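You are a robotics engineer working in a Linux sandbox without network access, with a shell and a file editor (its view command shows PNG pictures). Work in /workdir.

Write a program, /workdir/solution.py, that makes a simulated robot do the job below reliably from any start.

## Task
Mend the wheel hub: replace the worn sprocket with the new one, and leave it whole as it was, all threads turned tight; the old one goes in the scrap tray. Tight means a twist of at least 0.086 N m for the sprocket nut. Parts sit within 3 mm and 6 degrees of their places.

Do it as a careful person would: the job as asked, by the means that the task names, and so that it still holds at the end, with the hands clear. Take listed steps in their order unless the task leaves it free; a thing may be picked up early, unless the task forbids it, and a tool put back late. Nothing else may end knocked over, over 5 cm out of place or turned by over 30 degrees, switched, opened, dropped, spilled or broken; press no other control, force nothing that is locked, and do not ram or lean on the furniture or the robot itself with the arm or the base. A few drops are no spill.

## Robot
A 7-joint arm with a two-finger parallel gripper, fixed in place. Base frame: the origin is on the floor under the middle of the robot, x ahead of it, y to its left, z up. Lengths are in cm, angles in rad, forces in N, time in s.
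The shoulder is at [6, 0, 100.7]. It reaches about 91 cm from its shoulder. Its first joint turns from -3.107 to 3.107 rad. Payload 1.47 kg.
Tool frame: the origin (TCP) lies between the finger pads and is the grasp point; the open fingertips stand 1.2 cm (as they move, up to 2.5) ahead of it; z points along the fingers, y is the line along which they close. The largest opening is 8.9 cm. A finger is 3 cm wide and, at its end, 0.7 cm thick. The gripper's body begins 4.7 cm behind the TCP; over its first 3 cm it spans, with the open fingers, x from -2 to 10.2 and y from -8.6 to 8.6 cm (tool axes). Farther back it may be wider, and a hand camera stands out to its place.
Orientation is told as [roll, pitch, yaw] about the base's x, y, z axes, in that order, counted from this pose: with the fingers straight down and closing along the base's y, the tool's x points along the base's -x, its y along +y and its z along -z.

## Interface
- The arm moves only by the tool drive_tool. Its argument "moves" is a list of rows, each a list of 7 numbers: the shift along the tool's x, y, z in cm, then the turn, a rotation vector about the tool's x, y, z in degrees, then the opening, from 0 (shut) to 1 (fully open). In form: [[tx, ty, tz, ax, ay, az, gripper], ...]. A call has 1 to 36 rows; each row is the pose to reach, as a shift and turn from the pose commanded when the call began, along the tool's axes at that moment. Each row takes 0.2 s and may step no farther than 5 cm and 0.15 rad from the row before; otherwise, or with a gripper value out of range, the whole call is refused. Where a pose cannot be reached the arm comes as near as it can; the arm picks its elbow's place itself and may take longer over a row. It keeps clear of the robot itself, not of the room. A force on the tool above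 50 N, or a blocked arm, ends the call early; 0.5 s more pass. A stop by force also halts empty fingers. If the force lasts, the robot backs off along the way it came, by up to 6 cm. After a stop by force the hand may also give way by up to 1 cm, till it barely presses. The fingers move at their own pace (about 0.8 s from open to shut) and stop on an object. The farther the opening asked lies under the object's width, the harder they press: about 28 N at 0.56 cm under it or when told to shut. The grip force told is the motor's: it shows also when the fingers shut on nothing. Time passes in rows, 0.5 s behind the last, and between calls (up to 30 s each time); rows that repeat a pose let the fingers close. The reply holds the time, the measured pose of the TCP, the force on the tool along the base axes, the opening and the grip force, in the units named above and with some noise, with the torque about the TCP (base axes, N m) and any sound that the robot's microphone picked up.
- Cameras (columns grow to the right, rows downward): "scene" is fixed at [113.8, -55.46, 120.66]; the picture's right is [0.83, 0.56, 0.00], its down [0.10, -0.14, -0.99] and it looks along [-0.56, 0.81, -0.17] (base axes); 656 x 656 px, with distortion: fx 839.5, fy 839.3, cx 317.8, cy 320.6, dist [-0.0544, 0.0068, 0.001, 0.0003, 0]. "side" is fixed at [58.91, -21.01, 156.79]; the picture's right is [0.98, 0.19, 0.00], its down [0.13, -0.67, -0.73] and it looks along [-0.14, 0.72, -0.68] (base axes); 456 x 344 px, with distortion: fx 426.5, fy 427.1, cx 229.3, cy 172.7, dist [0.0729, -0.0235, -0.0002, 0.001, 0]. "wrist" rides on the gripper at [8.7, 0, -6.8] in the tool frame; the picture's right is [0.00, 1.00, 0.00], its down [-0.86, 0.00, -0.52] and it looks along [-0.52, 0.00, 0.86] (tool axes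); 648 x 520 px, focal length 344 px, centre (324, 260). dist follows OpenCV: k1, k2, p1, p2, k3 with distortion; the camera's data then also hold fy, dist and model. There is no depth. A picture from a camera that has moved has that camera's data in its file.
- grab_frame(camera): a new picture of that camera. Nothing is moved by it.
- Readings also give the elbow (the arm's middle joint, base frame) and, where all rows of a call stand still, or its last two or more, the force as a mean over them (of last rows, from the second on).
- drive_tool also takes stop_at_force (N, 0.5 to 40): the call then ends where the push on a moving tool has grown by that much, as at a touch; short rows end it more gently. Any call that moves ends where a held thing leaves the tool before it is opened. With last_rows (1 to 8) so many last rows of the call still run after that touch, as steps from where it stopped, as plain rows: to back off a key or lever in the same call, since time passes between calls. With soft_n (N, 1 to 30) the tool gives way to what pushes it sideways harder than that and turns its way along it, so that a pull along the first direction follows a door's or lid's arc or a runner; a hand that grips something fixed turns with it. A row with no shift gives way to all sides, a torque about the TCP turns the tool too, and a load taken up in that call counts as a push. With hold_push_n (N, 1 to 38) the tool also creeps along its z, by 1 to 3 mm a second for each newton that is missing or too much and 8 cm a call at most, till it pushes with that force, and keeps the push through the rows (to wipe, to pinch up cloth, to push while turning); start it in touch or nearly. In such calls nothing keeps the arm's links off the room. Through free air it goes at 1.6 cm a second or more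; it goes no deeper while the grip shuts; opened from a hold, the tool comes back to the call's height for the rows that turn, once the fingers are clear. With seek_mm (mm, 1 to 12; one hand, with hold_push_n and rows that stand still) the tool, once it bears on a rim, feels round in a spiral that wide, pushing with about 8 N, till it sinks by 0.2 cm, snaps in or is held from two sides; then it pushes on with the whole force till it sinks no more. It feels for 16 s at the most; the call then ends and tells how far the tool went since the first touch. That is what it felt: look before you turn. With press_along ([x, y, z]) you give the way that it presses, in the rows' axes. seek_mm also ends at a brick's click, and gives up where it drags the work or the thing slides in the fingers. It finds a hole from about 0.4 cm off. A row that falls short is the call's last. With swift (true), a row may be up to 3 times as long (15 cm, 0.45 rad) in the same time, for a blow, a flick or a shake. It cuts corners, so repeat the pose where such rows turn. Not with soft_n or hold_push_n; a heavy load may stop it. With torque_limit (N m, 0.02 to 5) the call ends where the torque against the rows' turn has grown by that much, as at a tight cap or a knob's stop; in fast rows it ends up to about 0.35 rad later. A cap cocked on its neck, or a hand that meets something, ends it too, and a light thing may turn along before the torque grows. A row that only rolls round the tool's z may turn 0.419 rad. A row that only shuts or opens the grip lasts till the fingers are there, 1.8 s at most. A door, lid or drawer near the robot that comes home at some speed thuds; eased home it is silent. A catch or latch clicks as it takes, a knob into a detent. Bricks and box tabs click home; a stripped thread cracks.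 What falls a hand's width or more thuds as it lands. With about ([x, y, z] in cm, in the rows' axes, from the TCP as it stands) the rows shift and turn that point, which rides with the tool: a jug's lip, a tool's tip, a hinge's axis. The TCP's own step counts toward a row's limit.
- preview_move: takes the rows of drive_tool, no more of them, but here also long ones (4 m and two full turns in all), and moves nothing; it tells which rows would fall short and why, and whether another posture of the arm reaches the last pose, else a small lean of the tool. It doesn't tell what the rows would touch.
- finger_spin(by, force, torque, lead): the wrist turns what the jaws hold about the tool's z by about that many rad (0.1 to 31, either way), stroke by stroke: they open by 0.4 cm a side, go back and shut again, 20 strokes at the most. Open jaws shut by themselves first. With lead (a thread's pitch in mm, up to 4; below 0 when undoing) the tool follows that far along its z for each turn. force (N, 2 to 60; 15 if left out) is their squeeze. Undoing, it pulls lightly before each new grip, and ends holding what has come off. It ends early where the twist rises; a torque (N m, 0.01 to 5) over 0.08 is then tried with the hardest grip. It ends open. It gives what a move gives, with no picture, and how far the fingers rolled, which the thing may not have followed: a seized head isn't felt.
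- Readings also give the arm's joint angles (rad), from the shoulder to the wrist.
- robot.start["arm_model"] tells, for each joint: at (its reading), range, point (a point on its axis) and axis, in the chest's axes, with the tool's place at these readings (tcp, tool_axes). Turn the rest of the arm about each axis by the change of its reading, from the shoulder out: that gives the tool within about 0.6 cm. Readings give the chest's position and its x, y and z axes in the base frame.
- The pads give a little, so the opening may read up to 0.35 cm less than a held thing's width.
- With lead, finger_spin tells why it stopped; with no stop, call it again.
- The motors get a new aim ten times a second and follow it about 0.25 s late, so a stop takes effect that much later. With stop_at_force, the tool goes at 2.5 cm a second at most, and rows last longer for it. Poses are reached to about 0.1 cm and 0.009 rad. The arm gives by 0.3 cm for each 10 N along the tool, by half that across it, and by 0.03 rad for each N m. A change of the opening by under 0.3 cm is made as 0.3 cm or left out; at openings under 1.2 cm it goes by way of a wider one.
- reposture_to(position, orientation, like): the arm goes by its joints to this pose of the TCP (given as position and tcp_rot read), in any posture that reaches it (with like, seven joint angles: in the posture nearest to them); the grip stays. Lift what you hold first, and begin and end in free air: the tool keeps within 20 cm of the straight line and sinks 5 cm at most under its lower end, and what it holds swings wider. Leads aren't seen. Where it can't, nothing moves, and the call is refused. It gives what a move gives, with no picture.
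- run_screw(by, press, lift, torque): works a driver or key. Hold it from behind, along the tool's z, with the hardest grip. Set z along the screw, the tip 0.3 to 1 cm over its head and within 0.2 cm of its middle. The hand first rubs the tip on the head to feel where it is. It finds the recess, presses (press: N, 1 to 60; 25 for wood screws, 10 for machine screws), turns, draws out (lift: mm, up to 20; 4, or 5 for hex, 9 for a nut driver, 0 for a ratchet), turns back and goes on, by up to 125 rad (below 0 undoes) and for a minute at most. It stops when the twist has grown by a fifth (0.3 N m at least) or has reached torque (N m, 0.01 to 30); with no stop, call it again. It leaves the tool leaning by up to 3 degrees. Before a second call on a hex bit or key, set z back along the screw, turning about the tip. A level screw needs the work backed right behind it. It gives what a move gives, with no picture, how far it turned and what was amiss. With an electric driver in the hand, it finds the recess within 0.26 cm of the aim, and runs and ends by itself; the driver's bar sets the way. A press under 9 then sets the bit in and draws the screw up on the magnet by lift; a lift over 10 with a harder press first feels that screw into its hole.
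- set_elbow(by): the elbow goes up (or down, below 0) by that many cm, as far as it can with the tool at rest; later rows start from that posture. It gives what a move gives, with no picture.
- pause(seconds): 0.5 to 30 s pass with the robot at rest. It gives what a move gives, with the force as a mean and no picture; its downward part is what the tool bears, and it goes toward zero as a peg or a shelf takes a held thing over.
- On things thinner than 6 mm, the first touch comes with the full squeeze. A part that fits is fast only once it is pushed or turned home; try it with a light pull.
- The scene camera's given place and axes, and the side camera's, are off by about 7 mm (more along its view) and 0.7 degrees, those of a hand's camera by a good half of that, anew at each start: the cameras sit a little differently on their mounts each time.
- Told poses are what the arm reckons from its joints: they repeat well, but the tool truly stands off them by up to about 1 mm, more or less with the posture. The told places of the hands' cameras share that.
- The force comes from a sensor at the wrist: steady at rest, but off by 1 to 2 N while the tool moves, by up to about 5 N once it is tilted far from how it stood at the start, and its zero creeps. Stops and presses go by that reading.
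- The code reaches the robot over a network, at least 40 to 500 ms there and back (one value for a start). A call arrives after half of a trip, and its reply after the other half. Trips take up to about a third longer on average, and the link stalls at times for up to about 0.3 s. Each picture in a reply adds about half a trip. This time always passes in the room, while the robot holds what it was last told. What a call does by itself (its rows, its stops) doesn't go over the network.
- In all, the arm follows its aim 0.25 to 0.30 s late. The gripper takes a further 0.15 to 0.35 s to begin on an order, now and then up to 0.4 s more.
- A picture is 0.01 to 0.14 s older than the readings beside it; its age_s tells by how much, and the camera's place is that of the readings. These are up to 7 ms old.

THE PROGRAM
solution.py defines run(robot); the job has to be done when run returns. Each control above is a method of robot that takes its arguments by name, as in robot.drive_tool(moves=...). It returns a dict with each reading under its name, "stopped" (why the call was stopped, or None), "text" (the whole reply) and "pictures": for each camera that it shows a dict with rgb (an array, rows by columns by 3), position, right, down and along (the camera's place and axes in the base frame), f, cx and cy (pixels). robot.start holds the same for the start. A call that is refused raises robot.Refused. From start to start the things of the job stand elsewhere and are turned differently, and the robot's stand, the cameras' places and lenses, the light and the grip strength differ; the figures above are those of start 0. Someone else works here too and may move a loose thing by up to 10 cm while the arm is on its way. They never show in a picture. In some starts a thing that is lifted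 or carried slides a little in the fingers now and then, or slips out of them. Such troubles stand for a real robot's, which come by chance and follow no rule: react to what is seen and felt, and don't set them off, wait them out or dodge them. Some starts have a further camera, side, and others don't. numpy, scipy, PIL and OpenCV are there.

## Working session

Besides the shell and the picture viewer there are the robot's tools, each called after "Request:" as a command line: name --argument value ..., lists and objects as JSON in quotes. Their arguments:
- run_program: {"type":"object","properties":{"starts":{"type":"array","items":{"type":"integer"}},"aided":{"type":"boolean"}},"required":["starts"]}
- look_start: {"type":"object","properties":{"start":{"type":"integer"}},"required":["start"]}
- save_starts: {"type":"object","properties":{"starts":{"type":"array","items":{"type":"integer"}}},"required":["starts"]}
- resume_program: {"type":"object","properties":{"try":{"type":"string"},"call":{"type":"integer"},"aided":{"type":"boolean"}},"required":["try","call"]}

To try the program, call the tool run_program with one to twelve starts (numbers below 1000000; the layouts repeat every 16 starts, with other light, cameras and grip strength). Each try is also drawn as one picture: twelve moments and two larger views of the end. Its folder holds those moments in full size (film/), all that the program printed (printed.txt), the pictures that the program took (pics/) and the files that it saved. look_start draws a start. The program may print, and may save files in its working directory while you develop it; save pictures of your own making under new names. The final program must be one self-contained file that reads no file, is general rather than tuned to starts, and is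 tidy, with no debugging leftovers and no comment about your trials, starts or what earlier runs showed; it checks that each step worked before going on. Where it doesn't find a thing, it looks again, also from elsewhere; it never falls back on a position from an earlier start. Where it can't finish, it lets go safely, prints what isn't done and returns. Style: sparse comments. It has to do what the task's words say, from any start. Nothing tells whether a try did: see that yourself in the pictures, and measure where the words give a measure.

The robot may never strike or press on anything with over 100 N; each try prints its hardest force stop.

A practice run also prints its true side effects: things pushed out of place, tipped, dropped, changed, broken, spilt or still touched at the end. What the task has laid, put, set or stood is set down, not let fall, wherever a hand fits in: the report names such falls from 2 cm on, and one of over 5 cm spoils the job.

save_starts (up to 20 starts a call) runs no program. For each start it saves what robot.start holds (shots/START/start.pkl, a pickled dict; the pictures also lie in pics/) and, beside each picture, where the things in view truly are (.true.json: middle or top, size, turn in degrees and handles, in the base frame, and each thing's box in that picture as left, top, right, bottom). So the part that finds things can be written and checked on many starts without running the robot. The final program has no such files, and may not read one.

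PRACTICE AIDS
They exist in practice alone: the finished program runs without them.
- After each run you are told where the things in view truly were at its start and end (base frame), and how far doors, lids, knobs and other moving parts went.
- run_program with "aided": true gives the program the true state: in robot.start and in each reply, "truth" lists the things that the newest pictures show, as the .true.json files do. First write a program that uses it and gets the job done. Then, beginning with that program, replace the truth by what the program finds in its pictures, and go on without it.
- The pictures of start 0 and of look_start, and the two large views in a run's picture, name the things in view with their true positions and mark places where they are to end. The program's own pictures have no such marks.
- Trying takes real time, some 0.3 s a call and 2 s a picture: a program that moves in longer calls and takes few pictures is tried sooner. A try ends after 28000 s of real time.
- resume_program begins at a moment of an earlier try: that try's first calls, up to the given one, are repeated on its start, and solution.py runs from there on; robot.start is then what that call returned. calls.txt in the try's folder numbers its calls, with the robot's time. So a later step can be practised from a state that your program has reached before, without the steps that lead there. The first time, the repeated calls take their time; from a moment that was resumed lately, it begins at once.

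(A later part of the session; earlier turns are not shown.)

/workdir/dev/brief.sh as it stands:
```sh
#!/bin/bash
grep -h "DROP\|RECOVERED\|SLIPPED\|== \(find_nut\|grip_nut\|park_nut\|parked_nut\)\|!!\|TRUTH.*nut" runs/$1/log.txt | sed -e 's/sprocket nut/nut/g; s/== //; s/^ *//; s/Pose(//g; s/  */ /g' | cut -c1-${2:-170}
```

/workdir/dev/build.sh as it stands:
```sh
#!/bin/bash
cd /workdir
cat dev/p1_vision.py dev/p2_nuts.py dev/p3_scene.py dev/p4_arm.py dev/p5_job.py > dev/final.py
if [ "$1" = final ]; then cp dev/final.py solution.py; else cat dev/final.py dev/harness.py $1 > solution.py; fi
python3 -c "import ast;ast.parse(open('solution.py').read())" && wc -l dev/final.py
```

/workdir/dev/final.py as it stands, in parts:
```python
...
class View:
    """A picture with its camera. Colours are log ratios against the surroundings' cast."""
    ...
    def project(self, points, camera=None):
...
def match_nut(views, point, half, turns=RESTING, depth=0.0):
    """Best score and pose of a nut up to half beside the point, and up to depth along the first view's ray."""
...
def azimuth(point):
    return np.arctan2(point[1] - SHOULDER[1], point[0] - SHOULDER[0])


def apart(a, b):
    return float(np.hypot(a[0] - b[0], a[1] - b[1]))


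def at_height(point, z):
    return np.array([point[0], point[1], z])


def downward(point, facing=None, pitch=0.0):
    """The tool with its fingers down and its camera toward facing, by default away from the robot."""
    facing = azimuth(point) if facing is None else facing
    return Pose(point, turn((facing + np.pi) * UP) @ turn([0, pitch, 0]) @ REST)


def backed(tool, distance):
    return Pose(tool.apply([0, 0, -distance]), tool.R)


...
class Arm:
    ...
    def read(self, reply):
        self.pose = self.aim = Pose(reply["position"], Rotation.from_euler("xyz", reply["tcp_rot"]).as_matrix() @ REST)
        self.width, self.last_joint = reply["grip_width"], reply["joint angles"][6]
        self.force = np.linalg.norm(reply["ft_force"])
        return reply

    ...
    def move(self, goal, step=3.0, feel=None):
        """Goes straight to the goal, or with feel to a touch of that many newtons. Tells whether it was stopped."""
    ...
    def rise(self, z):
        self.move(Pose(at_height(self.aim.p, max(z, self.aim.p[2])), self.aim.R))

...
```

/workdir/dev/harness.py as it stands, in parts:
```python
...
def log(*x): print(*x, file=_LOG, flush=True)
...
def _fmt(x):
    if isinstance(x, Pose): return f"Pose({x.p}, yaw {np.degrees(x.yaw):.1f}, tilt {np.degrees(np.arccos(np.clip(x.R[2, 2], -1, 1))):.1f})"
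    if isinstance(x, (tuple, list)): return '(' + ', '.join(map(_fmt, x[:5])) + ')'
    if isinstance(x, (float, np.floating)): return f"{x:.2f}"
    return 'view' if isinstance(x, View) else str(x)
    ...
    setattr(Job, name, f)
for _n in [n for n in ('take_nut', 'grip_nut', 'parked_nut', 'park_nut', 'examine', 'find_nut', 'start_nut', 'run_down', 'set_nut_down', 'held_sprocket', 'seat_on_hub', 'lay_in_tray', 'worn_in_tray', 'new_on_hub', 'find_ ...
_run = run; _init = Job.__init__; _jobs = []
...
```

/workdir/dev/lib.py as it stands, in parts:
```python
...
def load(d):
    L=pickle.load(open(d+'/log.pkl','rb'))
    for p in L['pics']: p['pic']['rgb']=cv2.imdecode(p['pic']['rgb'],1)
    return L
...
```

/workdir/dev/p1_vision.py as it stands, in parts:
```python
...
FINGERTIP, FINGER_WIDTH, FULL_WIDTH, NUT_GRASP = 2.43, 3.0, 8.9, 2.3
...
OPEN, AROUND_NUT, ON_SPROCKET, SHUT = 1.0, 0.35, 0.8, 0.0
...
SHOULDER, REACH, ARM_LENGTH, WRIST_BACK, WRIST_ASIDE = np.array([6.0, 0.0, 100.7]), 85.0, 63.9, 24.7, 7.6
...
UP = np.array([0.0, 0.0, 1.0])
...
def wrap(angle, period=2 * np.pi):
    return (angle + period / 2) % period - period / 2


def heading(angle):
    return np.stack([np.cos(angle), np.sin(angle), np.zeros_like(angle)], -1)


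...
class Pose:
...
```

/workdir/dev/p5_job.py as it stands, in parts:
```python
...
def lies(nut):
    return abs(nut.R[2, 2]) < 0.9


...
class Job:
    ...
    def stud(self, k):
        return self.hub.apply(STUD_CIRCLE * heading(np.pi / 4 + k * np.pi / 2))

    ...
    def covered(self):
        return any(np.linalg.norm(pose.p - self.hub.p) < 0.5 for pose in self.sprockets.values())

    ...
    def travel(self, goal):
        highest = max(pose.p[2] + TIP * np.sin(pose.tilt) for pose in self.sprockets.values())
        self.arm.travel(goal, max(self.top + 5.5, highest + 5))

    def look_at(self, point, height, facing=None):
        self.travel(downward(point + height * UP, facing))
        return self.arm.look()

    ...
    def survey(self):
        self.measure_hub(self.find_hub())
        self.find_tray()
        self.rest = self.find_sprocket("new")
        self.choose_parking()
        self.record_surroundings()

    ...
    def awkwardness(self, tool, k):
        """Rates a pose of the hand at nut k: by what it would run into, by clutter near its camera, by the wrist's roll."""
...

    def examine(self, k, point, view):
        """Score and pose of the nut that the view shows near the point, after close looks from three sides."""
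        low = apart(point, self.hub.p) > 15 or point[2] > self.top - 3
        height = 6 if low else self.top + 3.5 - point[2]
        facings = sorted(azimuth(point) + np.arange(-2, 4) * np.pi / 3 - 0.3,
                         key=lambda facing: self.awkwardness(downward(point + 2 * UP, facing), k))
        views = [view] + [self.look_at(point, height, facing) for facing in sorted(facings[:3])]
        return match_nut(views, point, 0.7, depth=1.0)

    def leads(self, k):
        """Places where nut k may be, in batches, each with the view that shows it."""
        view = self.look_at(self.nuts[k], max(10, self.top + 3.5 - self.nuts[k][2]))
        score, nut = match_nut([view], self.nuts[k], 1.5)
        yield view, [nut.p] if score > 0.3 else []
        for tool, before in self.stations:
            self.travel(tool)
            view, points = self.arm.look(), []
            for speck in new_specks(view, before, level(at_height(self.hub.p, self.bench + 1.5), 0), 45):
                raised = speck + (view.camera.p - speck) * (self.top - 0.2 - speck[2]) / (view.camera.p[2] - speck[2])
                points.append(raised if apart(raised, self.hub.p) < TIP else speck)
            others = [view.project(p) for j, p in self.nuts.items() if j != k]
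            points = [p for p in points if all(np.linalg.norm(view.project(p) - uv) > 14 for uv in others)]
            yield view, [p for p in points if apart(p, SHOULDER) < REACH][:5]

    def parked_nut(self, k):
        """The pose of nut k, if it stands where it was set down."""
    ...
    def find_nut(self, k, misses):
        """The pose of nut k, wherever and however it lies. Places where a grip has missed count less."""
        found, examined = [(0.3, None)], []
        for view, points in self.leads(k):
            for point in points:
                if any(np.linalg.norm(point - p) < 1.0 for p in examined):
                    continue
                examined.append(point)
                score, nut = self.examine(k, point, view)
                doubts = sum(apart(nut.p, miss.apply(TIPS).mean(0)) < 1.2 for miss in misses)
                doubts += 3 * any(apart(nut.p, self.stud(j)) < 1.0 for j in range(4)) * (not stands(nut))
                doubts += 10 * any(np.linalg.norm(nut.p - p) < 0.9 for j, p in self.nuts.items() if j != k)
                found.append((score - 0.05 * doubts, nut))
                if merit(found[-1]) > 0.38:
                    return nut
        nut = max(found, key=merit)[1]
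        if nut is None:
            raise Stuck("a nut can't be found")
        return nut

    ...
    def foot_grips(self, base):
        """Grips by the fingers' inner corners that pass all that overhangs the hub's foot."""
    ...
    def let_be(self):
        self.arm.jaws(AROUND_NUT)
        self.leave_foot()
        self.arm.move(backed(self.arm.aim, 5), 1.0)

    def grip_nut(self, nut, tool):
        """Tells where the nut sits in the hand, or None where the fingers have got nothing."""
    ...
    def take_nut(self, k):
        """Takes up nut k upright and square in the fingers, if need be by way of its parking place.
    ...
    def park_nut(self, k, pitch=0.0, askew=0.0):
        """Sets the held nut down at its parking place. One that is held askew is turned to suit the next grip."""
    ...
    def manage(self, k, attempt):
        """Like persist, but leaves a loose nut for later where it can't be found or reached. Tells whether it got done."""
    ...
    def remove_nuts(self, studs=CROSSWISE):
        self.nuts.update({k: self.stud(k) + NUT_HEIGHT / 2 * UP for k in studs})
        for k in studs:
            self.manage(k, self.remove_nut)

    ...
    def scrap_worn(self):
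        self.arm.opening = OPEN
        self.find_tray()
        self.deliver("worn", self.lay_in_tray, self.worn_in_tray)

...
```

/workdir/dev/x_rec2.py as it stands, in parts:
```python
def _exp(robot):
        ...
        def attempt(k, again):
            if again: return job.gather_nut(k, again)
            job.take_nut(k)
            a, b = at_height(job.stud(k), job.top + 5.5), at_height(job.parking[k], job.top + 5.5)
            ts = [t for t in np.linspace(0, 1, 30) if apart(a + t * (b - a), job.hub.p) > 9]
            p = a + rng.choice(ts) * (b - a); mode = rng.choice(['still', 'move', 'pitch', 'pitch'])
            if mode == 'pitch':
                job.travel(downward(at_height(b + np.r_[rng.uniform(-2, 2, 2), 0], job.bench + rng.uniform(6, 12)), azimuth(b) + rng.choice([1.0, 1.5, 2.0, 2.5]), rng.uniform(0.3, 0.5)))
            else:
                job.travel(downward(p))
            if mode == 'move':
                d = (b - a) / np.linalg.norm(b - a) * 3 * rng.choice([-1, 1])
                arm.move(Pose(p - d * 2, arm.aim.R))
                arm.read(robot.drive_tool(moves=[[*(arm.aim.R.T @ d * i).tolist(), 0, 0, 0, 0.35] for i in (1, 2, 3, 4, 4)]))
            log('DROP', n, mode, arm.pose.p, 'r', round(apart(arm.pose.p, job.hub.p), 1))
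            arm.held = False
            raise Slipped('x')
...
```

```bash
cd /workdir && cat > dev/x_foot.py <<'EOF'

def _put_at_foot(job, k, rng, n):
    arm = job.arm
    if rng.random() < 0.6:
        job.take_nut(k); arm.move(backed(arm.aim, 5)); job.park_nut(k, rng.choice([1.0, 1.15]))
    for _ in range(4):
        arm.opening = OPEN
        nut = job.parked_nut(k) or job.find_nut(k, [])
        axis = np.arctan2(nut.R[1, 2], nut.R[0, 2]) if lies(nut) else nut.yaw
        base = nut.p - (0.75 if lies(nut) else 0.5) * UP
        tools = [backed(downward(base + 1.2 * heading(axis + m * np.pi / 3) + 0.3 * UP, axis + m * np.pi / 3), FINGERTIP) for m in range(6)]
        tool = min(tools, key=lambda t: job.awkwardness(t, k))
        if job.grip_nut(nut, tool) is not None: break
        job.let_be()
    arm.move(backed(arm.aim, 8))
    for _ in range(30):
        r, a = rng.uniform(7.0, 8.3), rng.uniform(0, 2 * np.pi)
        base = at_height(job.hub.p + r * heading(a), job.bench + 0.8)
        cost, tool, _ = min(job.foot_grips(base), key=merit, default=(99, None, 0))
        if cost < 14: break
    tool = Pose(tool.p + 0.4 * UP, tool.R)
    job.travel(backed(tool, 10)); arm.move(tool, 0.3, feel=3)
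    log('DROP', n, 'covered', job.covered(), 'was', _fmt(nut), 'r', round(r, 1), 'a', round(np.degrees(wrap(a - job.hub.yaw, np.pi / 2))), 'dir', round(np.degrees(wrap(a - azimuth(job.hub.p)))), 'cost', round(cost, 1))
    job.let_be()
    arm.rise(job.top + 6)
    job.nuts[k] = at_height((job.stud(k) + job.parking[k]) / 2, job.top + 3)

def _exp(robot):
    job = Job(robot); arm = job.arm
    job.survey()
    rng = np.random.default_rng(int(abs(job.hub.p[0] * 1e5)))
    job.remove_nuts()
    k, n, t1 = 1, 0, robot.last['clock']
    while robot.last['clock'] < 2100:
        n += 1; ok = True
        try: _put_at_foot(job, k, rng, n)
        except Slipped: job.let_be(); log('DROP slipped')
        t0 = robot.last['clock']
        ok = job.manage(k, job.gather_nut)
        log('RECOVERED' if ok else 'LOST', n, round(robot.last['clock'] - t0))
        if job.covered() and (not ok or robot.last['clock'] > 1500):
            job.scrap_worn()
            t0 = robot.last['clock']
            ok = job.manage(k, job.gather_nut)
            log('RECOVERED (sprocket off)' if ok else 'LOST', n, round(robot.last['clock'] - t0))
        if not ok: break
    arm.rise(job.top + 12)
_run = _exp
EOF
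sed -i "s/'best_hold', 'grip_sprocket')/'best_hold', 'grip_sprocket', 'best_grip')/" dev/harness.py
dev/build.sh dev/x_foot.py
```

```text
1320 dev/final.py
```

Request:
run_program --starts '[340,341,342,343]' --aided true

```text
start 340: the program ran to its end; ended at 2161 s after 753 calls; force stops 0; side effects: none; picture: runs/029_start340/film.png
truly, at the start (base frame, cm): new sprocket middle [49.1, 57.6, 81.5], turned 0.0 degrees; sprocket nut middle [58.9, 32.9, 90.3], turned -45.0 degrees; sprocket nut middle [54.8, 37.0, 90.3], turned -45.0 degrees; sprocket nut middle [50.7, 32.9, 90.3], turned -45.0 degrees; sprocket nut middle [54.8, 28.8, 90.3], turned -45.0 degrees; worn sprocket middle [54.8, 32.9, 89.5], turned -45.0 degrees; scrap tray top [35.0, 43.5, 80.4], turned -45.0 degrees
truly, at the end (base frame, cm): new sprocket middle [49.1, 57.6, 81.5], turned 0.0 degrees; sprocket nut middle [70.4, 25.1, 80.5], turned -146.0 degrees; sprocket nut middle [61.4, 16.8, 80.5], turned 167.0 degrees; sprocket nut middle [65.0, 18.8, 80.5], turned 107.0 degrees; sprocket nut middle [68.1, 21.6, 80.5], turned -162.0 degrees; worn sprocket middle [34.1, 44.4, 80.7], turned -42.0 degrees; scrap tray top [34.0, 44.2, 80.4], turned -42.0 degrees

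start 341: the program ran to its end; ended at 2128 s after 855 calls; force stops 0; side effects: none; picture: runs/029_start341/film.png
truly, at the start (base frame, cm): new sprocket middle [42.1, 50.6, 81.5], turned 0.0 degrees; sprocket nut middle [51.8, 25.8, 90.3], turned -45.0 degrees; sprocket nut middle [47.7, 29.9, 90.3], turned -45.0 degrees; sprocket nut middle [43.6, 25.8, 90.3], turned -45.0 degrees; sprocket nut middle [47.7, 21.7, 90.3], turned -45.0 degrees; worn sprocket middle [47.7, 25.8, 89.5], turned -45.0 degrees; scrap tray top [27.9, 36.4, 80.4], turned -45.0 degrees; scrap tray middle [27.9, 36.4, 81.5], turned -45.0 degrees
truly, at the end (base frame, cm): new sprocket middle [42.1, 50.6, 81.5], turned 0.0 degrees; sprocket nut middle [59.8, 13.1, 80.5], turned 164.0 degrees; sprocket nut middle [48.3, 8.3, 80.5], turned 161.0 degrees; sprocket nut middle [41.0, 28.5, 81.3], turned -133.0 degrees; sprocket nut middle [52.4, 9.0, 80.5], turned 100.0 degrees; worn sprocket middle [27.4, 36.9, 80.7], turned -45.0 degrees; scrap tray top [27.4, 36.7, 80.4], turned -44.0 degrees; scrap tray middle [27.4, 36.7, 81.5], turned -44.0 degrees

start 342: the program ran to its end; ended at 2195 s after 852 calls; force stops 0; side effects: none; picture: runs/029_start342/film.png
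truly, at the start (base frame, cm): new sprocket middle [49.1, 50.6, 81.5], turned 0.0 degrees; sprocket nut middle [58.9, 25.8, 90.3], turned -45.0 degrees; sprocket nut middle [54.8, 29.9, 90.3], turned -45.0 degrees; sprocket nut middle [50.7, 25.8, 90.3], turned -45.0 degrees; sprocket nut middle [54.8, 21.7, 90.3], turned -45.0 degrees; worn sprocket middle [54.8, 25.8, 89.5], turned -45.0 degrees; scrap tray top [35.0, 36.4, 80.4], turned -45.0 degrees; scrap tray middle [35.0, 36.4, 81.5], turned -45.0 degrees
truly, at the end (base frame, cm): new sprocket middle [49.1, 50.6, 81.5], turned 0.0 degrees; sprocket nut middle [66.8, 13.1, 80.5], turned 148.0 degrees; sprocket nut middle [55.5, 8.3, 80.5], turned 159.0 degrees; sprocket nut middle [59.7, 9.0, 80.5], turned -141.0 degrees; sprocket nut middle [63.0, 11.0, 80.5], turned 173.0 degrees; worn sprocket middle [35.1, 36.6, 80.7], turned -45.0 degrees; scrap tray top [35.0, 36.4, 80.4], turned -45.0 degrees; scrap tray middle [35.0, 36.4, 81.5], turned -45.0 degrees

start 343: the program ran to its end; ended at 3144 s after 1267 calls; force stops 0; side effects: none; picture: runs/029_start343/film.png
truly, at the start (base frame, cm): new sprocket middle [49.1, 50.6, 81.5], turned 0.0 degrees; sprocket nut middle [58.9, 25.8, 90.3], turned -45.0 degrees; sprocket nut middle [54.8, 29.9, 90.3], turned -45.0 degrees; sprocket nut middle [50.7, 25.8, 90.3], turned -45.0 degrees; sprocket nut middle [54.8, 21.7, 90.3], turned -45.0 degrees; worn sprocket middle [54.8, 25.8, 89.5], turned -45.0 degrees; scrap tray top [35.0, 36.4, 80.4], turned -45.0 degrees; scrap tray middle [35.0, 36.4, 81.5], turned -45.0 degrees
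truly, at the end (base frame, cm): new sprocket middle [49.1, 50.6, 81.5], turned 0.0 degrees; sprocket nut middle [66.7, 13.0, 80.5], turned 162.0 degrees; sprocket nut middle [55.4, 8.3, 80.5], turned 159.0 degrees; sprocket nut middle [50.4, 19.5, 81.6], turned -122.0 degrees; sprocket nut middle [63.4, 10.6, 80.5], turned -140.0 degrees; worn sprocket middle [35.1, 36.5, 80.7], turned -45.0 degrees; scrap tray top [35.0, 36.4, 80.4], turned -45.0 degrees; sprocket rest middle [49.1, 50.6, 80.6], turned -45.0 degrees; scrap tray middle [35.0, 36.4, 81.5], turned -45.0 degrees; wheel hub leaflet middle [77.6, 56.9, 93.3], turned -52.0 degrees
```

```bash
cd /workdir; for s in 340 341 342 343; do echo "--- $s"; grep -h "DROP\|RECOVERED\|LOST\|!!\|STOP.*force on" runs/029_start$s/log.txt | sed -e 's/Pose(//g; s/  */ /g' | cut -c1-150; done
```

```text
--- 340
DROP 1 covered True was [65.11 19.18 80.55], yaw 14.0, tilt 0.0) r 8.1 a 1 dir -79 cost 1.5
RECOVERED 1 113
DROP 2 covered True was [65.07 18.715 80.55 ], yaw 17.1, tilt 0.0) r 7.1 a 30 dir 40 cost 13.2
RECOVERED 2 217
DROP 3 covered True was [65.29 19.75 80.55], yaw 16.0, tilt 0.0) r 7.7 a -3 dir 98 cost 1.7
RECOVERED 3 648
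RECOVERED (sprocket off) 3 6
--- 341
DROP 1 covered True was [53.184 9.655 80.577], yaw 2.1, tilt 0.0) r 7.6 a 6 dir -71 cost 1.7
RECOVERED 1 51
DROP 2 covered True was [52.612 8.087 80.762], yaw 60.0, tilt 103.1) r 7.1 a 22 dir -54 cost 5.3
RECOVERED 2 50
DROP 3 covered True was [52.504 9.015 80.577], yaw 11.0, tilt 0.0) r 8.3 a -16 dir -93 cost 1.6
RECOVERED 3 208
DROP 4 covered True was [52.584 9.415 80.577], yaw 12.9, tilt 0.0) r 8.0 a 21 dir 124 cost 1.8
RECOVERED 4 146
RECOVERED (sprocket off) 4 5
DROP 5 covered False was [52.434 9.03 80.577], yaw 11.0, tilt 0.0) r 7.7 a 13 dir 116 cost 1.8
RECOVERED 5 440
--- 342
 !! park_nut (2,) Slipped('a part has slipped out of the fingers')
DROP 1 covered True was [58.684 6.966 80.561], yaw -159.2, tilt 180.0) r 7.9 a 38 dir -35 cost 10.4
 !! best_grip (1,) Stuck('a nut lies under the sprocket')
 !! take_nut (1,) Stuck('a nut lies under the sprocket')
LOST 1 23
RECOVERED (sprocket off) 1 233
DROP 2 covered False was [59.639 8.981 80.531], yaw 11.6, tilt 0.0) r 7.4 a 12 dir -61 cost 3.1
RECOVERED 2 94
DROP 3 covered False was [59.634 8.996 80.531], yaw 11.0, tilt 0.0) r 7.5 a 26 dir -47 cost 3.3
RECOVERED 3 586
DROP 4 covered False was [60.054 9.666 80.531], yaw 2.4, tilt 0.0) r 8.2 a 5 dir 22 cost 1.1
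RECOVERED 4 88
--- 343
DROP 1 covered True was [59.874 9.488 80.547], yaw 4.5, tilt 0.0) r 7.1 a 22 dir -141 cost 5.8
RECOVERED 1 253
DROP 2 covered True was [53.438 2.159 80.532], yaw 7.1, tilt 0.0) r 7.1 a -22 dir -95 cost 5.4
RECOVERED 2 90
DROP 3 covered True was [59.555 8.276 80.732], yaw 67.6, tilt 103.1) r 8.0 a 11 dir -151 cost 2.0
 !! find_nut (1,) Stuck("a nut can't be found")
 !! take_nut (1,) Stuck("a nut can't be found")
LOST 3 191
 !! find_nut (1,) Stuck("a nut can't be found")
 !! take_nut (1,) Stuck("a nut can't be found")
LOST 3 1360
```

```bash
cd /workdir && awk '/DROP 3/{f=1} f' runs/029_start343/log.txt | grep -h "DROP\|RECOVERED\|LOST\|== \(examine\|find_nut\|grip_nut\|best_grip\)\|!!\|new_specks" | sed -e 's/Pose(//g; s/== //; s/^ *//; s/  */ /g' | cut -c1-190 | head -70
```

```text
DROP 3 covered True was [59.555 8.276 80.732], yaw 67.6, tilt 103.1) r 8.0 a 11 dir -151 cost 2.0
new_specks ([50.488 19.566 81.547], [66.388 13.466 81.547], [54.988 9.366 81.547], [63.188 11.066 81.547], [54.088 32.266 81.547])
examine (1, [50.488 19.566 81.547], view) -> (0.25, [50.418 19.444 81.702], yaw -22.9, tilt 103.1))
examine (1, [58.667 26.096 89.647], view) -> (0.22, [59.097 25.55 90.612], yaw 57.6, tilt 103.1))
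examine (1, [54.481 21.981 89.647], view) -> (0.26, [54.493 21.88 89.812], yaw -138.4, tilt 103.1))
examine (1, [65.188 14.466 81.547], view) -> (0.21, [65.62 13.958 80.732], yaw 51.9, tilt 103.1))
examine (1, [61.988 12.066 81.547], view) -> (0.20, [62.368 11.503 80.372], yaw -137.1, tilt 103.1))
new_specks ([65.688 13.766 81.547], [63.188 10.766 81.547], [66.988 12.966 81.547], [62.088 11.866 81.547], [56.388 31.566 81.547])
new_specks ([66.088 14.366 81.547], [63.288 11.566 81.547], [55.188 9.966 81.547], [62.188 12.666 81.547], [53.988 10.966 81.547])
examine (1, [53.988 10.966 81.547], view) -> (0.24, [54.089 9.495 80.592], yaw 60.0, tilt 103.1))
examine (1, [50.511 25.672 89.647], view) -> (0.23, [50.6 25.748 90.047], yaw -87.9, tilt 103.1))
new_specks ([54.888 8.966 81.547], [53.788 10.066 81.547])
new_specks ([55.788 19.366 81.547], [50.088 19.566 81.547], [47.088 21.966 81.547])
examine (1, [47.088 21.966 81.547], view) -> (0.27, [47.826 22.285 81.112], yaw -139.0, tilt 103.1))
new_specks ([66.388 13.766 81.547], [63.188 11.366 81.547], [65.188 14.766 81.547], [61.988 12.366 81.547])
!! find_nut (1,) Stuck("a nut can't be found")
!! take_nut (1,) Stuck("a nut can't be found")
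LOST 3 191
new_specks ([66.088 13.666 81.547], [55.588 8.966 81.547], [49.788 36.766 81.547], [62.888 11.266 81.547], [43.688 30.266 81.547])
examine (1, [66.088 13.666 81.547], view) -> (0.69, [66.754 13.069 80.562], yaw 11.0, tilt 0.0))
examine (1, [55.642 29.223 89.647], view) -> (0.27, [54.734 30.019 88.662], yaw -164.0, tilt 180.0))
examine (1, [51.387 24.689 89.647], view) -> (0.29, [50.651 25.882 88.647], yaw -176.9, tilt 180.0))
examine (1, [53.34 29.014 89.647], view) -> (0.20, [53.194 30.604 88.742], yaw 113.9, tilt 103.1))
examine (1, [52.084 28.037 89.647], view) -> (0.22, [52.176 27.379 89.222], yaw -30.0, tilt 103.1))
new_specks ([65.988 13.566 81.547], [62.988 10.966 81.547], [57.288 24.466 81.547], [56.688 27.866 81.547], [58.388 25.566 81.547])
examine (1, [59.428 20.852 89.647], view) -> (0.20, [59.936 20.88 89.082], yaw 123.4, tilt 103.1))
examine (1, [58.991 23.33 89.647], view) -> (0.23, [59.357 24.025 88.677], yaw -26.6, tilt 103.1))
examine (1, [60.23 21.654 89.647], view) -> (0.18, [59.993 21.009 89.302], yaw 121.0, tilt 103.1))
examine (1, [61.888 12.066 81.547], view) -> (0.19, [62.378 11.562 80.372], yaw -131.9, tilt 103.1))
examine (1, [60.594 24.496 89.647], view) -> (0.26, [60.784 25.709 88.807], yaw 180.0, tilt 103.1))
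new_specks ([55.388 9.666 81.547], [63.288 11.466 81.547], [66.488 13.866 81.547], [44.988 17.466 81.547], [65.388 14.966 81.547])
examine (1, [50.066 21.182 89.647], view) -> (0.14, [50.288 21.553 89.197], yaw -156.9, tilt 103.1))
examine (1, [65.388 14.966 81.547], view) -> (0.24, [65.512 14.279 80.372], yaw -136.0, tilt 103.1))
examine (1, [48.74 28.929 89.647], view) -> (0.20, [48.611 29.042 89.047], yaw 142.1, tilt 103.1))
examine (1, [54.288 10.766 81.547], view) -> (0.25, [54.188 9.327 80.612], yaw 55.5, tilt 103.1))
new_specks ([54.788 8.966 81.547], [53.688 10.066 81.547], [35.288 36.366 81.547])
examine (1, [35.288 36.366 81.547], view) -> (0.35, [35.438 36.644 80.372], yaw -150.0, tilt 180.0))
new_specks ([60.188 29.266 81.547], [54.288 29.166 81.547], [51.688 26.466 81.547], [58.788 28.666 81.547], [56.388 21.566 81.547])
examine (1, [54.13 32.532 89.647], view) -> (0.20, [54.831 32.7 89.072], yaw -110.0, tilt 103.1))
examine (1, [54.288 29.166 81.547], view) -> (0.20, [54.482 28.814 80.467], yaw -70.0, tilt 103.1))
examine (1, [51.688 26.466 81.547], view) -> (0.15, [51.523 26.846 81.527], yaw -37.9, tilt 103.1))
examine (1, [53.122 32.1 89.647], view) -> (0.26, [54.696 31.046 88.472], yaw -94.5, tilt 103.1))
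examine (1, [51.394 26.988 89.647], view) -> (0.21, [52.137 27.368 89.242], yaw -29.0, tilt 103.1))
new_specks ([65.788 14.266 81.547], [62.988 11.566 81.547], [66.888 13.166 81.547], [60.888 23.466 81.547], [56.288 20.466 81.547])
examine (1, [56.82 22.47 89.647], view) -> (0.27, [56.342 22.667 89.242], yaw -60.0, tilt 103.1))
examine (1, [56.383 31.141 89.647], view) -> (0.22, [55.532 31.807 88.472], yaw 85.9, tilt 103.1))
find_nut (1, ()) -> [35.438 36.644 80.372], yaw -150.0, tilt 180.0)
best_grip (1, [35.438 36.644 80.372], yaw -150.0, tilt 180.0), ()) -> ([36.261 37.119 82.402], yaw 30.0, tilt 180.0), 1.08, -0.00)
grip_nut ([35.438 36.644 80.372], yaw -150.0, tilt 180.0), [36.261 37.119 82.402], yaw 30.0, tilt 180.0)) -> None
examine (1, [36.988 35.014 80.372], view) -> (0.33, [36.706 34.509 79.887], yaw -49.0, tilt 103.1))
new_specks ([54.888 9.466 81.547], [66.288 13.566 81.547], [49.888 36.766 81.547], [62.988 11.266 81.547], [43.788 29.666 81.547])
examine (1, [54.888 9.466 81.547], view) -> (0.33, [55.23 8.498 80.452], yaw 174.5, tilt 180.0))
examine (1, [55.717 29.245 89.647], view) -> (0.27, [54.732 30.018 88.632], yaw -166.4, tilt 180.0))
examine (1, [51.464 24.295 89.647], view) -> (0.25, [51.323 24.838 90.322], yaw 41.9, tilt 103.1))
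examine (1, [53.347 28.966 89.647], view) -> (0.20, [53.19 28.594 89.492], yaw -57.9, tilt 103.1))
examine (1, [51.255 25.34 89.647], view) -> (0.27, [50.686 26.4 89.322], yaw -113.5, tilt 103.1))
new_specks ([66.088 13.466 81.547], [57.388 24.566 81.547], [63.088 10.866 81.547], [56.688 27.966 81.547], [58.788 26.166 81.547])
examine (1, [59.498 20.909 89.647], view) -> (0.22, [58.718 21.897 89.572], yaw 138.0, tilt 103.1))
examine (1, [58.988 23.389 89.647], view) -> (0.27, [57.874 24.769 88.472], yaw 161.6, tilt 103.1))
examine (1, [60.519 22.076 89.647], view) -> (0.19, [59.858 22.286 90.742], yaw 138.0, tilt 103.1))
examine (1, [61.988 11.966 81.547], view) -> (0.18, [62.086 11.466 80.372], yaw 63.0, tilt 103.1))
examine (1, [60.227 27.473 89.647], view) -> (0.17, [59.422 27.752 88.932], yaw 35.0, tilt 103.1))
new_specks ([66.488 13.866 81.547], [63.088 11.766 81.547], [55.188 9.866 81.547], [65.388 14.966 81.547], [43.088 28.466 81.547])
examine (1, [65.388 14.966 81.547], view) -> (0.24, [65.526 14.266 80.372], yaw -134.7, tilt 103.1))
examine (1, [48.751 28.836 89.647], view) -> (0.19, [48.471 29.662 89.862], yaw 120.0, tilt 103.1))
examine (1, [50.077 21.09 89.647], view) -> (0.14, [50.264 21.295 88.617], yaw 42.6, tilt 103.1))
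examine (1, [49.937 30.441 89.647], view) -> (0.21, [49.994 31.14 90.512], yaw 122.4, tilt 103.1))
examine (1, [54.088 10.966 81.547], view) -> (0.26, [54.109 9.487 80.642], yaw 59.0, tilt 103.1))
new_specks ([54.688 9.066 81.547], [53.588 10.166 81.547], [35.188 36.166 81.547])
examine (1, [35.188 36.166 81.547], view) -> (0.37, [35.418 36.652 80.372], yaw -149.0, tilt 180.0))
```

```bash
cd /workdir && cat dev/p2_nuts.py dev/p3_scene.py
```

```text
def nut_model():
    """Points on a nut's edges with short strokes along them. Its frame lies in its middle, the flange below, a flat on x."""
    t = (np.arange(30) + 0.5) * np.pi / 15 - np.pi / 6
    ring, flat = heading(t), heading(t - wrap(t, np.pi / 3))
    hexagon = ring * NUT_FLATS / 2 / np.sum(ring * flat, 1, keepdims=True)
    top, neck = NUT_HEIGHT / 2, FLANGE_THICK - NUT_HEIGHT / 2
    loops = [(hexagon, flat, top), (hexagon, flat, neck), (FLANGE * ring, ring, neck), (FLANGE * ring, ring, -top),
             (NUT_HOLE * ring, ring, top), (NUT_HOLE * ring, ring, -top)]
    points = [loop + z * UP for loop, _, z in loops]
    strokes = [np.cross(UP, normal) * np.linalg.norm(loop[1] - loop[0]) for loop, normal, _ in loops]
    for z in np.linspace(neck, top, 11)[1::2]:
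        points.append(NUT_FLATS / np.sqrt(3) * heading(np.pi / 6 + np.arange(6) * np.pi / 3) + z * UP)
        strokes.append(np.tile((top - neck) / 5 * UP, (6, 1)))
    return np.vstack(points), np.vstack(strokes)


NUT_POINTS, NUT_STROKES = nut_model()
STANDING = [turn(yaw * UP) for yaw in np.arange(4) * np.pi / 12]
LYING = [turn(yaw * UP) @ turn([0, 1.8, 0]) for yaw in np.arange(24) * np.pi / 12]
RESTING = STANDING + [R @ REST for R in STANDING] + LYING


def visible_edges(eye):
    x, y, z = np.moveaxis(NUT_POINTS[:, None] + np.outer(np.arange(0.1, 2, 0.1), eye / np.linalg.norm(eye)), 2, 0)
    in_hexagon = np.maximum(np.abs(x), np.abs(x) / 2 + np.abs(y) * np.sqrt(0.75)) < NUT_FLATS / 2 - 0.01
    in_flange = (np.hypot(x, y) < FLANGE - 0.01) & (z < FLANGE_THICK - NUT_HEIGHT / 2 - 0.01)
    return ~np.any((np.abs(z) < NUT_HEIGHT / 2 - 0.01) & (in_hexagon | in_flange), 1)


def nut_scores(view, pose, shifts):
    """How well the picture's edges follow those of a nut at the pose, for each shift of it."""
    shown = visible_edges(pose.inverse().apply(view.camera.p))
    uv = view.project(pose.apply(NUT_POINTS[shown]))
    strokes = (view.project(pose.apply(NUT_POINTS[shown] + NUT_STROKES[shown])) - uv) @ [1, 1j]
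    wanted = strokes ** 2 / (np.abs(strokes) + 1e-9) / (np.abs(strokes).sum() + 1e-9)
    middles = view.project(pose.p + shifts)
    edges = sample(view.edges, (middles - view.project(pose.p))[:, None] + uv)
    return (edges[..., 0] @ wanted.real + edges[..., 1] @ wanted.imag) * view.sees(middles, 8)


def lattice(half, step, depths=(0,), ray=UP):
    x, y = disc_grid(half + 1e-6, 1 / step)
    return np.vstack([np.c_[x.ravel(), y.ravel(), 0 * x.ravel()] + depth * ray / ray[2] for depth in depths])


def match_nut(views, point, half, turns=RESTING, depth=0.0):
    """Best score and pose of a nut up to half beside the point, and up to depth along the first view's ray."""
    def best(pose, shifts):
        scores = np.mean([nut_scores(view, pose, shifts) for view in views], 0)
        return float(scores.max()), Pose(pose.p + shifts[np.argmax(scores)], pose.R)

    def polish(pose):
        for step in (0.08, 0.05, 0.03, 0.015):
            shifts = lattice(step, step, (-step, 0, step) if depth else (0,))
            score, pose = max((best(Pose(pose.p, turn(a * step * UP) @ pose.R), shifts) for a in (0, -1.2, 1.2)), key=merit)
        return score, pose

    shifts = lattice(half, 0.1, np.arange(-depth, depth + 0.01, 0.25), views[0].camera.p - point)
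    rough = sorted((best(Pose(point, R), shifts) for R in turns), key=merit)
    return max((polish(pose) for _, pose in rough[-8:]), key=merit)


def new_specks(view, before, frame, half, scale=10.0):
    """Places in the frame's plane with grey detail that an earlier view from the same spot lacks, plainest first."""
    (now, seen), (then, seen_then) = (v.plan(np.log(cv2.GaussianBlur(v.rgb, (0, 0), 0.7) + 12), frame, half, scale)
                                      for v in (view, before))
    now -= cv2.GaussianBlur(np.clip(now - then, -0.2, 0.2), (0, 0), 2 * scale)
    leeway = np.ones((3, 3))
    change = np.maximum(now - cv2.dilate(then, leeway), cv2.erode(then, leeway) - now).max(2)
    detail = view.paint("grey") * ramp(np.linalg.norm(view.edges, axis=2), 0.1, 0.4)
    detail[int(FINGERS_SHOW * len(detail)):] = 0
    news = ramp(change, 0.04, 0.2) * view.plan(detail, frame, half, scale)[0] * seen * seen_then
    news = cv2.GaussianBlur(news, (0, 0), 0.5 * scale) - cv2.GaussianBlur(news, (0, 0), 1.5 * scale)
    specks = []
    while news.max() > 0.15 and len(specks) < 30:
        specks.append(peak(news, frame, scale))
        row, column = np.unravel_index(np.argmax(news), news.shape)
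        cv2.circle(news, (int(column), int(row)), int(1.5 * scale), 0, -1)
    return specks


def match_tray(view, frame, half, scale=4.0):
    """Score and pose of the tray whose rim lies in the frame's plane."""
    evidence, seen = view.plan(2 * view.paint("blue") - 1, frame, half + 15, scale)
    evidence *= seen
    x, y = disc_grid(17, scale)
    pull = 1e-3 * np.hypot(*disc_grid(half + 15, scale))
    best = (-1.0, None)
    for yaw in np.radians(np.arange(-45, 45, 3)):
        spot = (x + 1j * y) * np.exp(-1j * yaw)
        out = np.maximum(np.abs(spot.real), np.abs(spot.imag)) - TRAY_SIZE / 2
        kernel = ((out < 0) - 1.0 * ((out > 0) & (out < 2))) / (TRAY_SIZE * scale) ** 2
        score = correlate(evidence, kernel) - pull
        if score.max() > best[0]:
            best = (float(score.max()), Pose(peak(score, frame, scale), frame.R @ turn(yaw * UP)))
    return best


def bare_bench(views, frame, half, hidden, scale=2.0):
    """Distance to the nearest spot that isn't bare bench. Bare bench is grey, and its grain agrees between views."""
    def smooth(image, cm):
        return cv2.GaussianBlur(image, (0, 0), cm * scale)

    layers = []
    for view in views:
        grey, seen = view.plan(cv2.GaussianBlur(np.log(view.rgb.mean(2) + 8), (0, 0), 1.5), frame, half, scale)
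        tint, _ = view.plan(np.linalg.norm(view.chroma, axis=2), frame, half, scale)
        grain = np.clip(grey - smooth(grey, 1.0), -0.06, 0.06) * seen
        layers.append((view.camera.p, grain, seen & (smooth(tint, 0.5) < 0.2)))
    agreement = 1.0 * (np.hypot(*disc_grid(half, scale)) < hidden)
    for (here, a, plain_a), (there, b, plain_b) in combinations(layers, 2):
        if np.linalg.norm(here - there) > 5:
            match = smooth(a * b, 1.5) / np.sqrt(smooth(a * a, 1.5) * smooth(b * b, 1.5) + 1e-10)
            agreement = np.maximum(agreement, match * plain_a * plain_b)
    return cv2.distanceTransform(np.pad(agreement > 0.7, 1).astype(np.uint8), cv2.DIST_L2, 5)[1:-1, 1:-1] / scale
```

```bash
cd /workdir && awk '/DROP 3/{f=1} f' runs/029_start343/log.txt | grep "PIC\|examine (" | head -8 | cut -c1-150
```

```text
 452 PIC#79 find_nut/leads/look_at/look
 454 PIC#80 f/find_nut/leads/look
 457 PIC#81 f/examine/look_at/look
 461 PIC#82 f/examine/look_at/look
 465 PIC#83 f/examine/look_at/look
     == examine (1, [50.488 19.566 81.547], view) -> (0.25, Pose([50.418 19.444 81.702], yaw -22.9, tilt 103.1))
 468 PIC#84 f/examine/look_at/look
 470 PIC#85 f/examine/look_at/look
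```

```bash
cd /workdir && cat > dev/crop.py <<'EOF'
import pickle, sys
exec(open('/workdir/dev/final.py').read())
d=pickle.load(open(f'runs/{sys.argv[1]}/log.pkl','rb'))
p=np.array(eval(sys.argv[2])); ims=[]
for i in sys.argv[3:]:
    e=d['pics'][int(i)]; pic={**e['pic'],'rgb':cv2.imdecode(e['pic']['rgb'],1)}
    v=View(pic,d['mount'],d['cast']); u,w=v.project(p)
    print(i, v.camera.p.round(1), round(u), round(w), np.linalg.norm(v.camera.p-p).round(1))
    c=cv2.getRectSubPix(pic['rgb'],(100,100),(float(u),float(w)))
    ims.append(cv2.resize(c,None,fx=3.5,fy=3.5,interpolation=cv2.INTER_CUBIC)[...,::-1])
cv2.imwrite('/tmp/m.png',np.hstack(ims))
EOF
python3 dev/crop.py 029_start343 "[50.4,19.5,81.6]" 80 81 82 83
```

```text
80 [ 69.4  11.9 108.3] 208 271 33.6
81 [47.5 12.1 99.8] 332 214 19.8
82 [58.7 20.5 99.8] 329 221 20.0
83 [53.7 27.  99.8] 326 218 20.0
```

View /tmp/m.png

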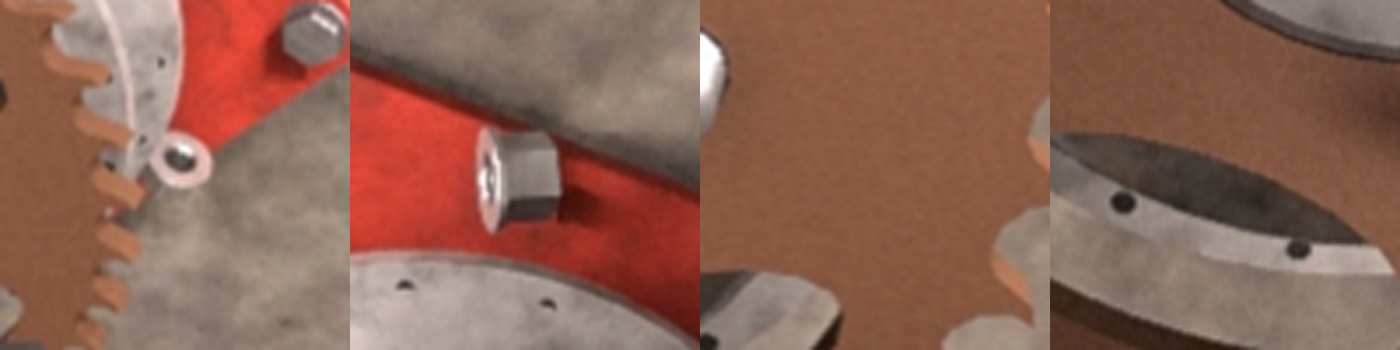

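```bash
cd /workdir && f(){ awk "/DROP $2/{f=1} /RECOVERED $2/{f=0} f" runs/029_start$1/log.txt | grep -h "DROP\|RECOVERED\|LOST\|== \(find_nut\|grip_nut\|park_nut\)\|!!" | sed -e 's/Pose(//g; s/== //; s/^ *//; s/  */ /g' | cut -c1-170 | head -30; }; f 340 3; f 341 5; f 342 3
```

```text
DROP 3 covered True was [65.29 19.75 80.55], yaw 16.0, tilt 0.0) r 7.7 a -3 dir 98 cost 1.7
find_nut (1, ()) -> [30.714 47.05 80.55 ], yaw -146.9, tilt 103.1)
grip_nut ([30.714 47.05 80.55 ], yaw -146.9, tilt 103.1), [31.091 47.296 82.33 ], yaw 33.1, tilt 180.0)) -> None
find_nut (1, ([31.091 47.296 82.33 ], yaw 33.1, tilt 180.0))) -> [32.462 46.059 80.03 ], yaw -128.1, tilt 180.0)
grip_nut ([32.462 46.059 80.03 ], yaw -128.1, tilt 180.0), [33.048 46.806 82.06 ], yaw 51.9, tilt 180.0)) -> None
find_nut (1, ([31.091 47.296 82.33 ], yaw 33.1, tilt 180.0), [33.048 46.806 82.06 ], yaw 51.9, tilt 180.0))) -> [50.026 38.347 81.395], yaw 8.9, tilt 0.0)
grip_nut ([50.026 38.347 81.395], yaw 8.9, tilt 0.0), [48.947 39.25 83.043], yaw 140.1, tilt 157.1)) -> [-0.707 0.054 2.346]
park_nut (1, 0.00, 0.00) -> None
grip_nut ([64.555 18.595 80.55 ], yaw 19.5, tilt 0.0), [64.555 18.595 82.83 ], yaw 19.5, tilt 180.0)) -> [-0.013 0.002 2.29 ]
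park_nut (1) -> None
DROP 5 covered False was [52.434 9.03 80.577], yaw 11.0, tilt 0.0) r 7.7 a 13 dir 116 cost 1.8
find_nut (1, ()) -> [41.639 32.195 80.907], yaw -57.6, tilt 103.1)
grip_nut ([41.639 32.195 80.907], yaw -57.6, tilt 103.1), [40.912 32.953 82.657], yaw 133.8, tilt 180.0)) -> [-1.021 -0.004 1.743]
park_nut (1, 0.00, 0.20) -> None
find_nut (1, ()) -> [51.582 8.528 80.747], yaw -158.5, tilt 103.1)
grip_nut ([51.582 8.528 80.747], yaw -158.5, tilt 103.1), [52.001 8.693 82.527], yaw 21.5, tilt 180.0)) -> [-0.484 -0.022 1.793]
park_nut (1, 1.08, 0.00) -> None
grip_nut ([52.054 7.9 80.577], yaw 38.9, tilt 0.0), [52.054 7.9 82.857], yaw 38.9, tilt 180.0)) -> [-0.014 0.03 2.283]
park_nut (1) -> None
DROP 3 covered False was [59.634 8.996 80.531], yaw 11.0, tilt 0.0) r 7.5 a 26 dir -47 cost 3.3
find_nut (1, ()) -> [65.125 23.132 80.921], yaw -45.0, tilt 103.1)
grip_nut ([65.125 23.132 80.921], yaw -45.0, tilt 103.1), [65.7 22.557 82.898], yaw -45.0, tilt 171.4)) -> [-0.448 0.002 2.079]
park_nut (1, -0.15, 3.14) -> None
find_nut (1, ()) -> [60.153 8.641 80.996], yaw 169.5, tilt 103.1)
grip_nut ([60.153 8.641 80.996], yaw 169.5, tilt 103.1), [60.595 8.559 82.776], yaw -10.5, tilt 180.0)) -> None
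find_nut (1, ([60.595 8.559 82.776], yaw -10.5, tilt 180.0))) -> [60.093 9.062 80.606], yaw 166.0, tilt 103.1)
grip_nut ([60.093 9.062 80.606], yaw 166.0, tilt 103.1), [59.656 9.171 82.386], yaw 166.0, tilt 180.0)) -> [-0.417 0.013 1.914]
park_nut (1, 0.00, -3.14) -> None
find_nut (1, ()) -> [59.862 8.67 80.701], yaw 171.5, tilt 103.1)
grip_nut ([59.862 8.67 80.701], yaw 171.5, tilt 103.1), [60.307 8.603 82.481], yaw -8.5, tilt 180.0)) -> [-0.478 -0.027 1.839]
park_nut (1, 1.08, 0.00) -> None
find_nut (1, ()) -> [58.969 7.176 80.566], yaw 31.0, tilt 0.0)
grip_nut ([58.969 7.176 80.566], yaw 31.0, tilt 0.0), [58.969 7.176 82.846], yaw 91.0, tilt 180.0)) -> [0.036 0.005 2.274]
park_nut (1) -> None
```

```bash
cd /workdir && python3 - <<'EOF'
s=open('dev/p5_job.py').read()
old=s[s.index('    def examine(self, k, point, view):'):s.index('        score, nut = match_nut([view], self.nuts[k], 1.5)')]
new='''    def vantages(self, k, point):
        """The height for close looks at nut k, and ways for the camera to face, the best first."""
        if apart(point, self.hub.p) < 15 and point[2] < self.top - 3:
            facings = azimuth(point) + np.arange(-4, 5) * 0.7
            return self.top + 3.5 - point[2], sorted(facings, key=lambda facing: heading(facing) @ (self.hub.p - point))
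        facings = azimuth(point) + np.arange(-2, 4) * np.pi / 3 - 0.3
        return 6, sorted(facings, key=lambda facing: self.awkwardness(downward(point + 2 * UP, facing), k))

    def examine(self, k, point, view):
        """Score and pose of the nut that the view shows near the point, after close looks from three sides."""
        height, facings = self.vantages(k, point)
        views = [view] + [self.look_at(point, height, facing) for facing in sorted(facings[:3])]
        return match_nut(views, point, 0.7, depth=1.0)

    def leads(self, k):
        """Places where nut k may be, in batches, each with the view that shows it."""
        facings = self.vantages(k, self.nuts[k])[1]
        view = self.look_at(self.nuts[k], max(10, self.top + 3.5 - self.nuts[k][2]), facings[0])
'''
s=s.replace(old,new)
open('dev/p5_job.py','w').write(s)
EOF
dev/build.sh; awk '/DROP 3/{f=1} /RECOVERED 3/{f=0} f' runs/029_start342/log.txt | grep -h "== \(examine\)\|new_specks" | sed -e 's/Pose(//g; s/== //; s/^ *//; s/  */ /g' | cut -c1-130 | head -30
```

```text
1326 dev/final.py
new_specks ([63.304 11.024 81.531], [67.004 13.124 81.531], [56.104 8.424 81.531], [50.204 36.224 81.531], [44.004 29.424 81.531])
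examine (1, [56.091 28.878 89.631], view) -> (0.30, [56.329 28.405 89.206], yaw -120.0, tilt 103.1))
examine (1, [51.774 24.144 89.631], view) -> (0.24, [52.169 24.322 89.206], yaw 29.0, tilt 103.1))
examine (1, [65.404 22.324 81.531], view) -> (0.41, [65.125 23.132 80.921], yaw -45.0, tilt 103.1))
examine (1, [60.189 8.636 80.531], view) -> (0.41, [60.153 8.641 80.996], yaw 169.5, tilt 103.1))
examine (1, [60.398 8.676 80.996], view) -> (0.39, [60.091 8.82 80.811], yaw 166.0, tilt 103.1))
new_specks ([56.004 8.524 81.531], [66.904 13.124 81.531], [63.304 11.024 81.531], [60.504 8.724 81.531], [50.104 36.224 81.531])
examine (1, [55.933 28.913 89.631], view) -> (0.30, [56.308 28.403 89.206], yaw -119.0, tilt 103.1))
examine (1, [51.744 24.026 89.631], view) -> (0.24, [52.194 24.311 89.206], yaw 29.0, tilt 103.1))
examine (1, [53.001 20.187 89.631], view) -> (0.22, [52.78 21.308 88.501], yaw -121.0, tilt 103.1))
examine (1, [52.303 22.7 89.631], view) -> (0.26, [52.318 23.943 88.961], yaw 40.0, tilt 103.1))
new_specks ([66.704 13.124 81.531], [63.104 11.024 81.531], [60.504 8.724 81.531], [57.704 24.824 81.531], [58.804 25.924 81.531])
examine (1, [59.811 21.139 89.631], view) -> (0.18, [59.371 21.575 89.961], yaw 130.0, tilt 103.1))
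examine (1, [60.614 21.942 89.631], view) -> (0.22, [60.766 21.745 88.721], yaw 141.5, tilt 103.1))
examine (1, [60.249 27.489 89.631], view) -> (0.22, [59.449 28.387 88.896], yaw -136.4, tilt 103.1))
examine (1, [59.227 23.401 89.631], view) -> (0.20, [59.405 24.005 88.566], yaw -25.9, tilt 103.1))
new_specks ([66.704 13.724 81.531], [63.004 11.624 81.531], [55.804 9.024 81.531], [60.104 10.324 81.531], [42.904 28.324 81.531])
examine (1, [60.104 10.324 81.531], view) -> (0.40, [60.093 9.062 80.606], yaw 166.0, tilt 103.1))
examine (1, [48.716 28.811 89.631], view) -> (0.24, [48.253 29.086 88.586], yaw 120.0, tilt 103.1))
examine (1, [57.508 27.764 89.631], view) -> (0.31, [57.372 27.492 88.996], yaw -143.1, tilt 103.1))
examine (1, [51.926 32.23 89.631], view) -> (0.21, [51.529 32.684 90.151], yaw 120.0, tilt 103.1))
examine (1, [56.949 31.253 89.631], view) -> (0.25, [57.648 31.253 90.036], yaw -114.5, tilt 103.1))
new_specks ([55.104 8.824 81.531])
new_specks ([60.604 28.924 81.531], [52.404 17.624 81.531], [58.204 23.624 81.531], [59.504 26.224 81.531], [54.104 26.424 81.531]
examine (1, [54.48 32.431 89.631], view) -> (0.23, [55.027 32.671 88.881], yaw -102.9, tilt 103.1))
examine (1, [48.574 24.292 89.631], view) -> (0.21, [48.154 25.167 89.456], yaw 23.6, tilt 103.1))
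examine (1, [52.751 28.614 89.631], view) -> (0.22, [52.789 28.778 88.456], yaw -49.5, tilt 103.1))
examine (1, [53.688 30.487 89.631], view) -> (0.23, [53.172 29.508 89.226], yaw -78.4, tilt 103.1))
examine (1, [49.798 30.631 89.631], view) -> (0.19, [50.599 29.766 89.151], yaw 141.1, tilt 103.1))
new_specks ([66.604 13.624 81.531], [62.904 11.424 81.531], [57.204 27.724 81.531], [56.204 20.724 81.531], [59.604 17.924 81.531]
```

```bash
cd /workdir && python3 - <<'EOF'
s=open('dev/p5_job.py').read()
s=s.replace('''            yield view, [p for p in points if apart(p, SHOULDER) < REACH][:5]''','''            yield view, [p for p in points if apart(p, SHOULDER) < REACH]''')
s=s.replace('''            for point in points:
                if any(np.linalg.norm(point - p) < 1.0 for p in examined):
                    continue
                examined.append(point)''','''            for point in [p for p in points if all(np.linalg.norm(p - q) > 1.0 for q in examined)][:5]:
                examined.append(point)''')
open('dev/p5_job.py','w').write(s)
a=open('dev/x_foot.py').read()
a=a.replace('def _exp(robot):\n    job = Job(robot); arm = job.arm\n    job.survey()\n    rng = np.random.default_rng(int(abs(job.hub.p[0] * 1e5)))\n','def _foot(robot, job, arm, rng):\n').replace('_run = _exp\n','').replace('< 2100','< 1400').replace('> 1500','> 1e9').replace('rng.random() < 0.6','rng.random() < 0.8').replace("    job.remove_nuts()\n","    job.remove_nuts()\n")
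b=open('dev/x_rec2.py').read()
b=b.replace('def _exp(robot):\n    job = Job(robot); arm = job.arm\n    job.survey()\n    rng = np.random.default_rng(int(abs(job.hub.p[0] * 1e5)))\n','def _rec(robot, job, arm, rng):\n').replace('_run = _exp\n','').replace('< 1700','< 1300').replace('job.hub.p) > 9]','job.hub.p) > 8]').replace("['still', 'move', 'pitch', 'pitch']","['still', 'move', 'move', 'pitch']")
open('dev/x_mix.py','w').write(a+b+'''
def _exp(robot):
    job = Job(robot); arm = job.arm
    job.survey()
    rng = np.random.default_rng(int(abs(job.hub.p[0] * 1e5)))
    (_foot if rng.random() < 0.5 else _rec)(robot, job, arm, rng)
_run = _exp
''')
EOF
dev/build.sh dev/x_mix.py
```

```text
1324 dev/final.py
```

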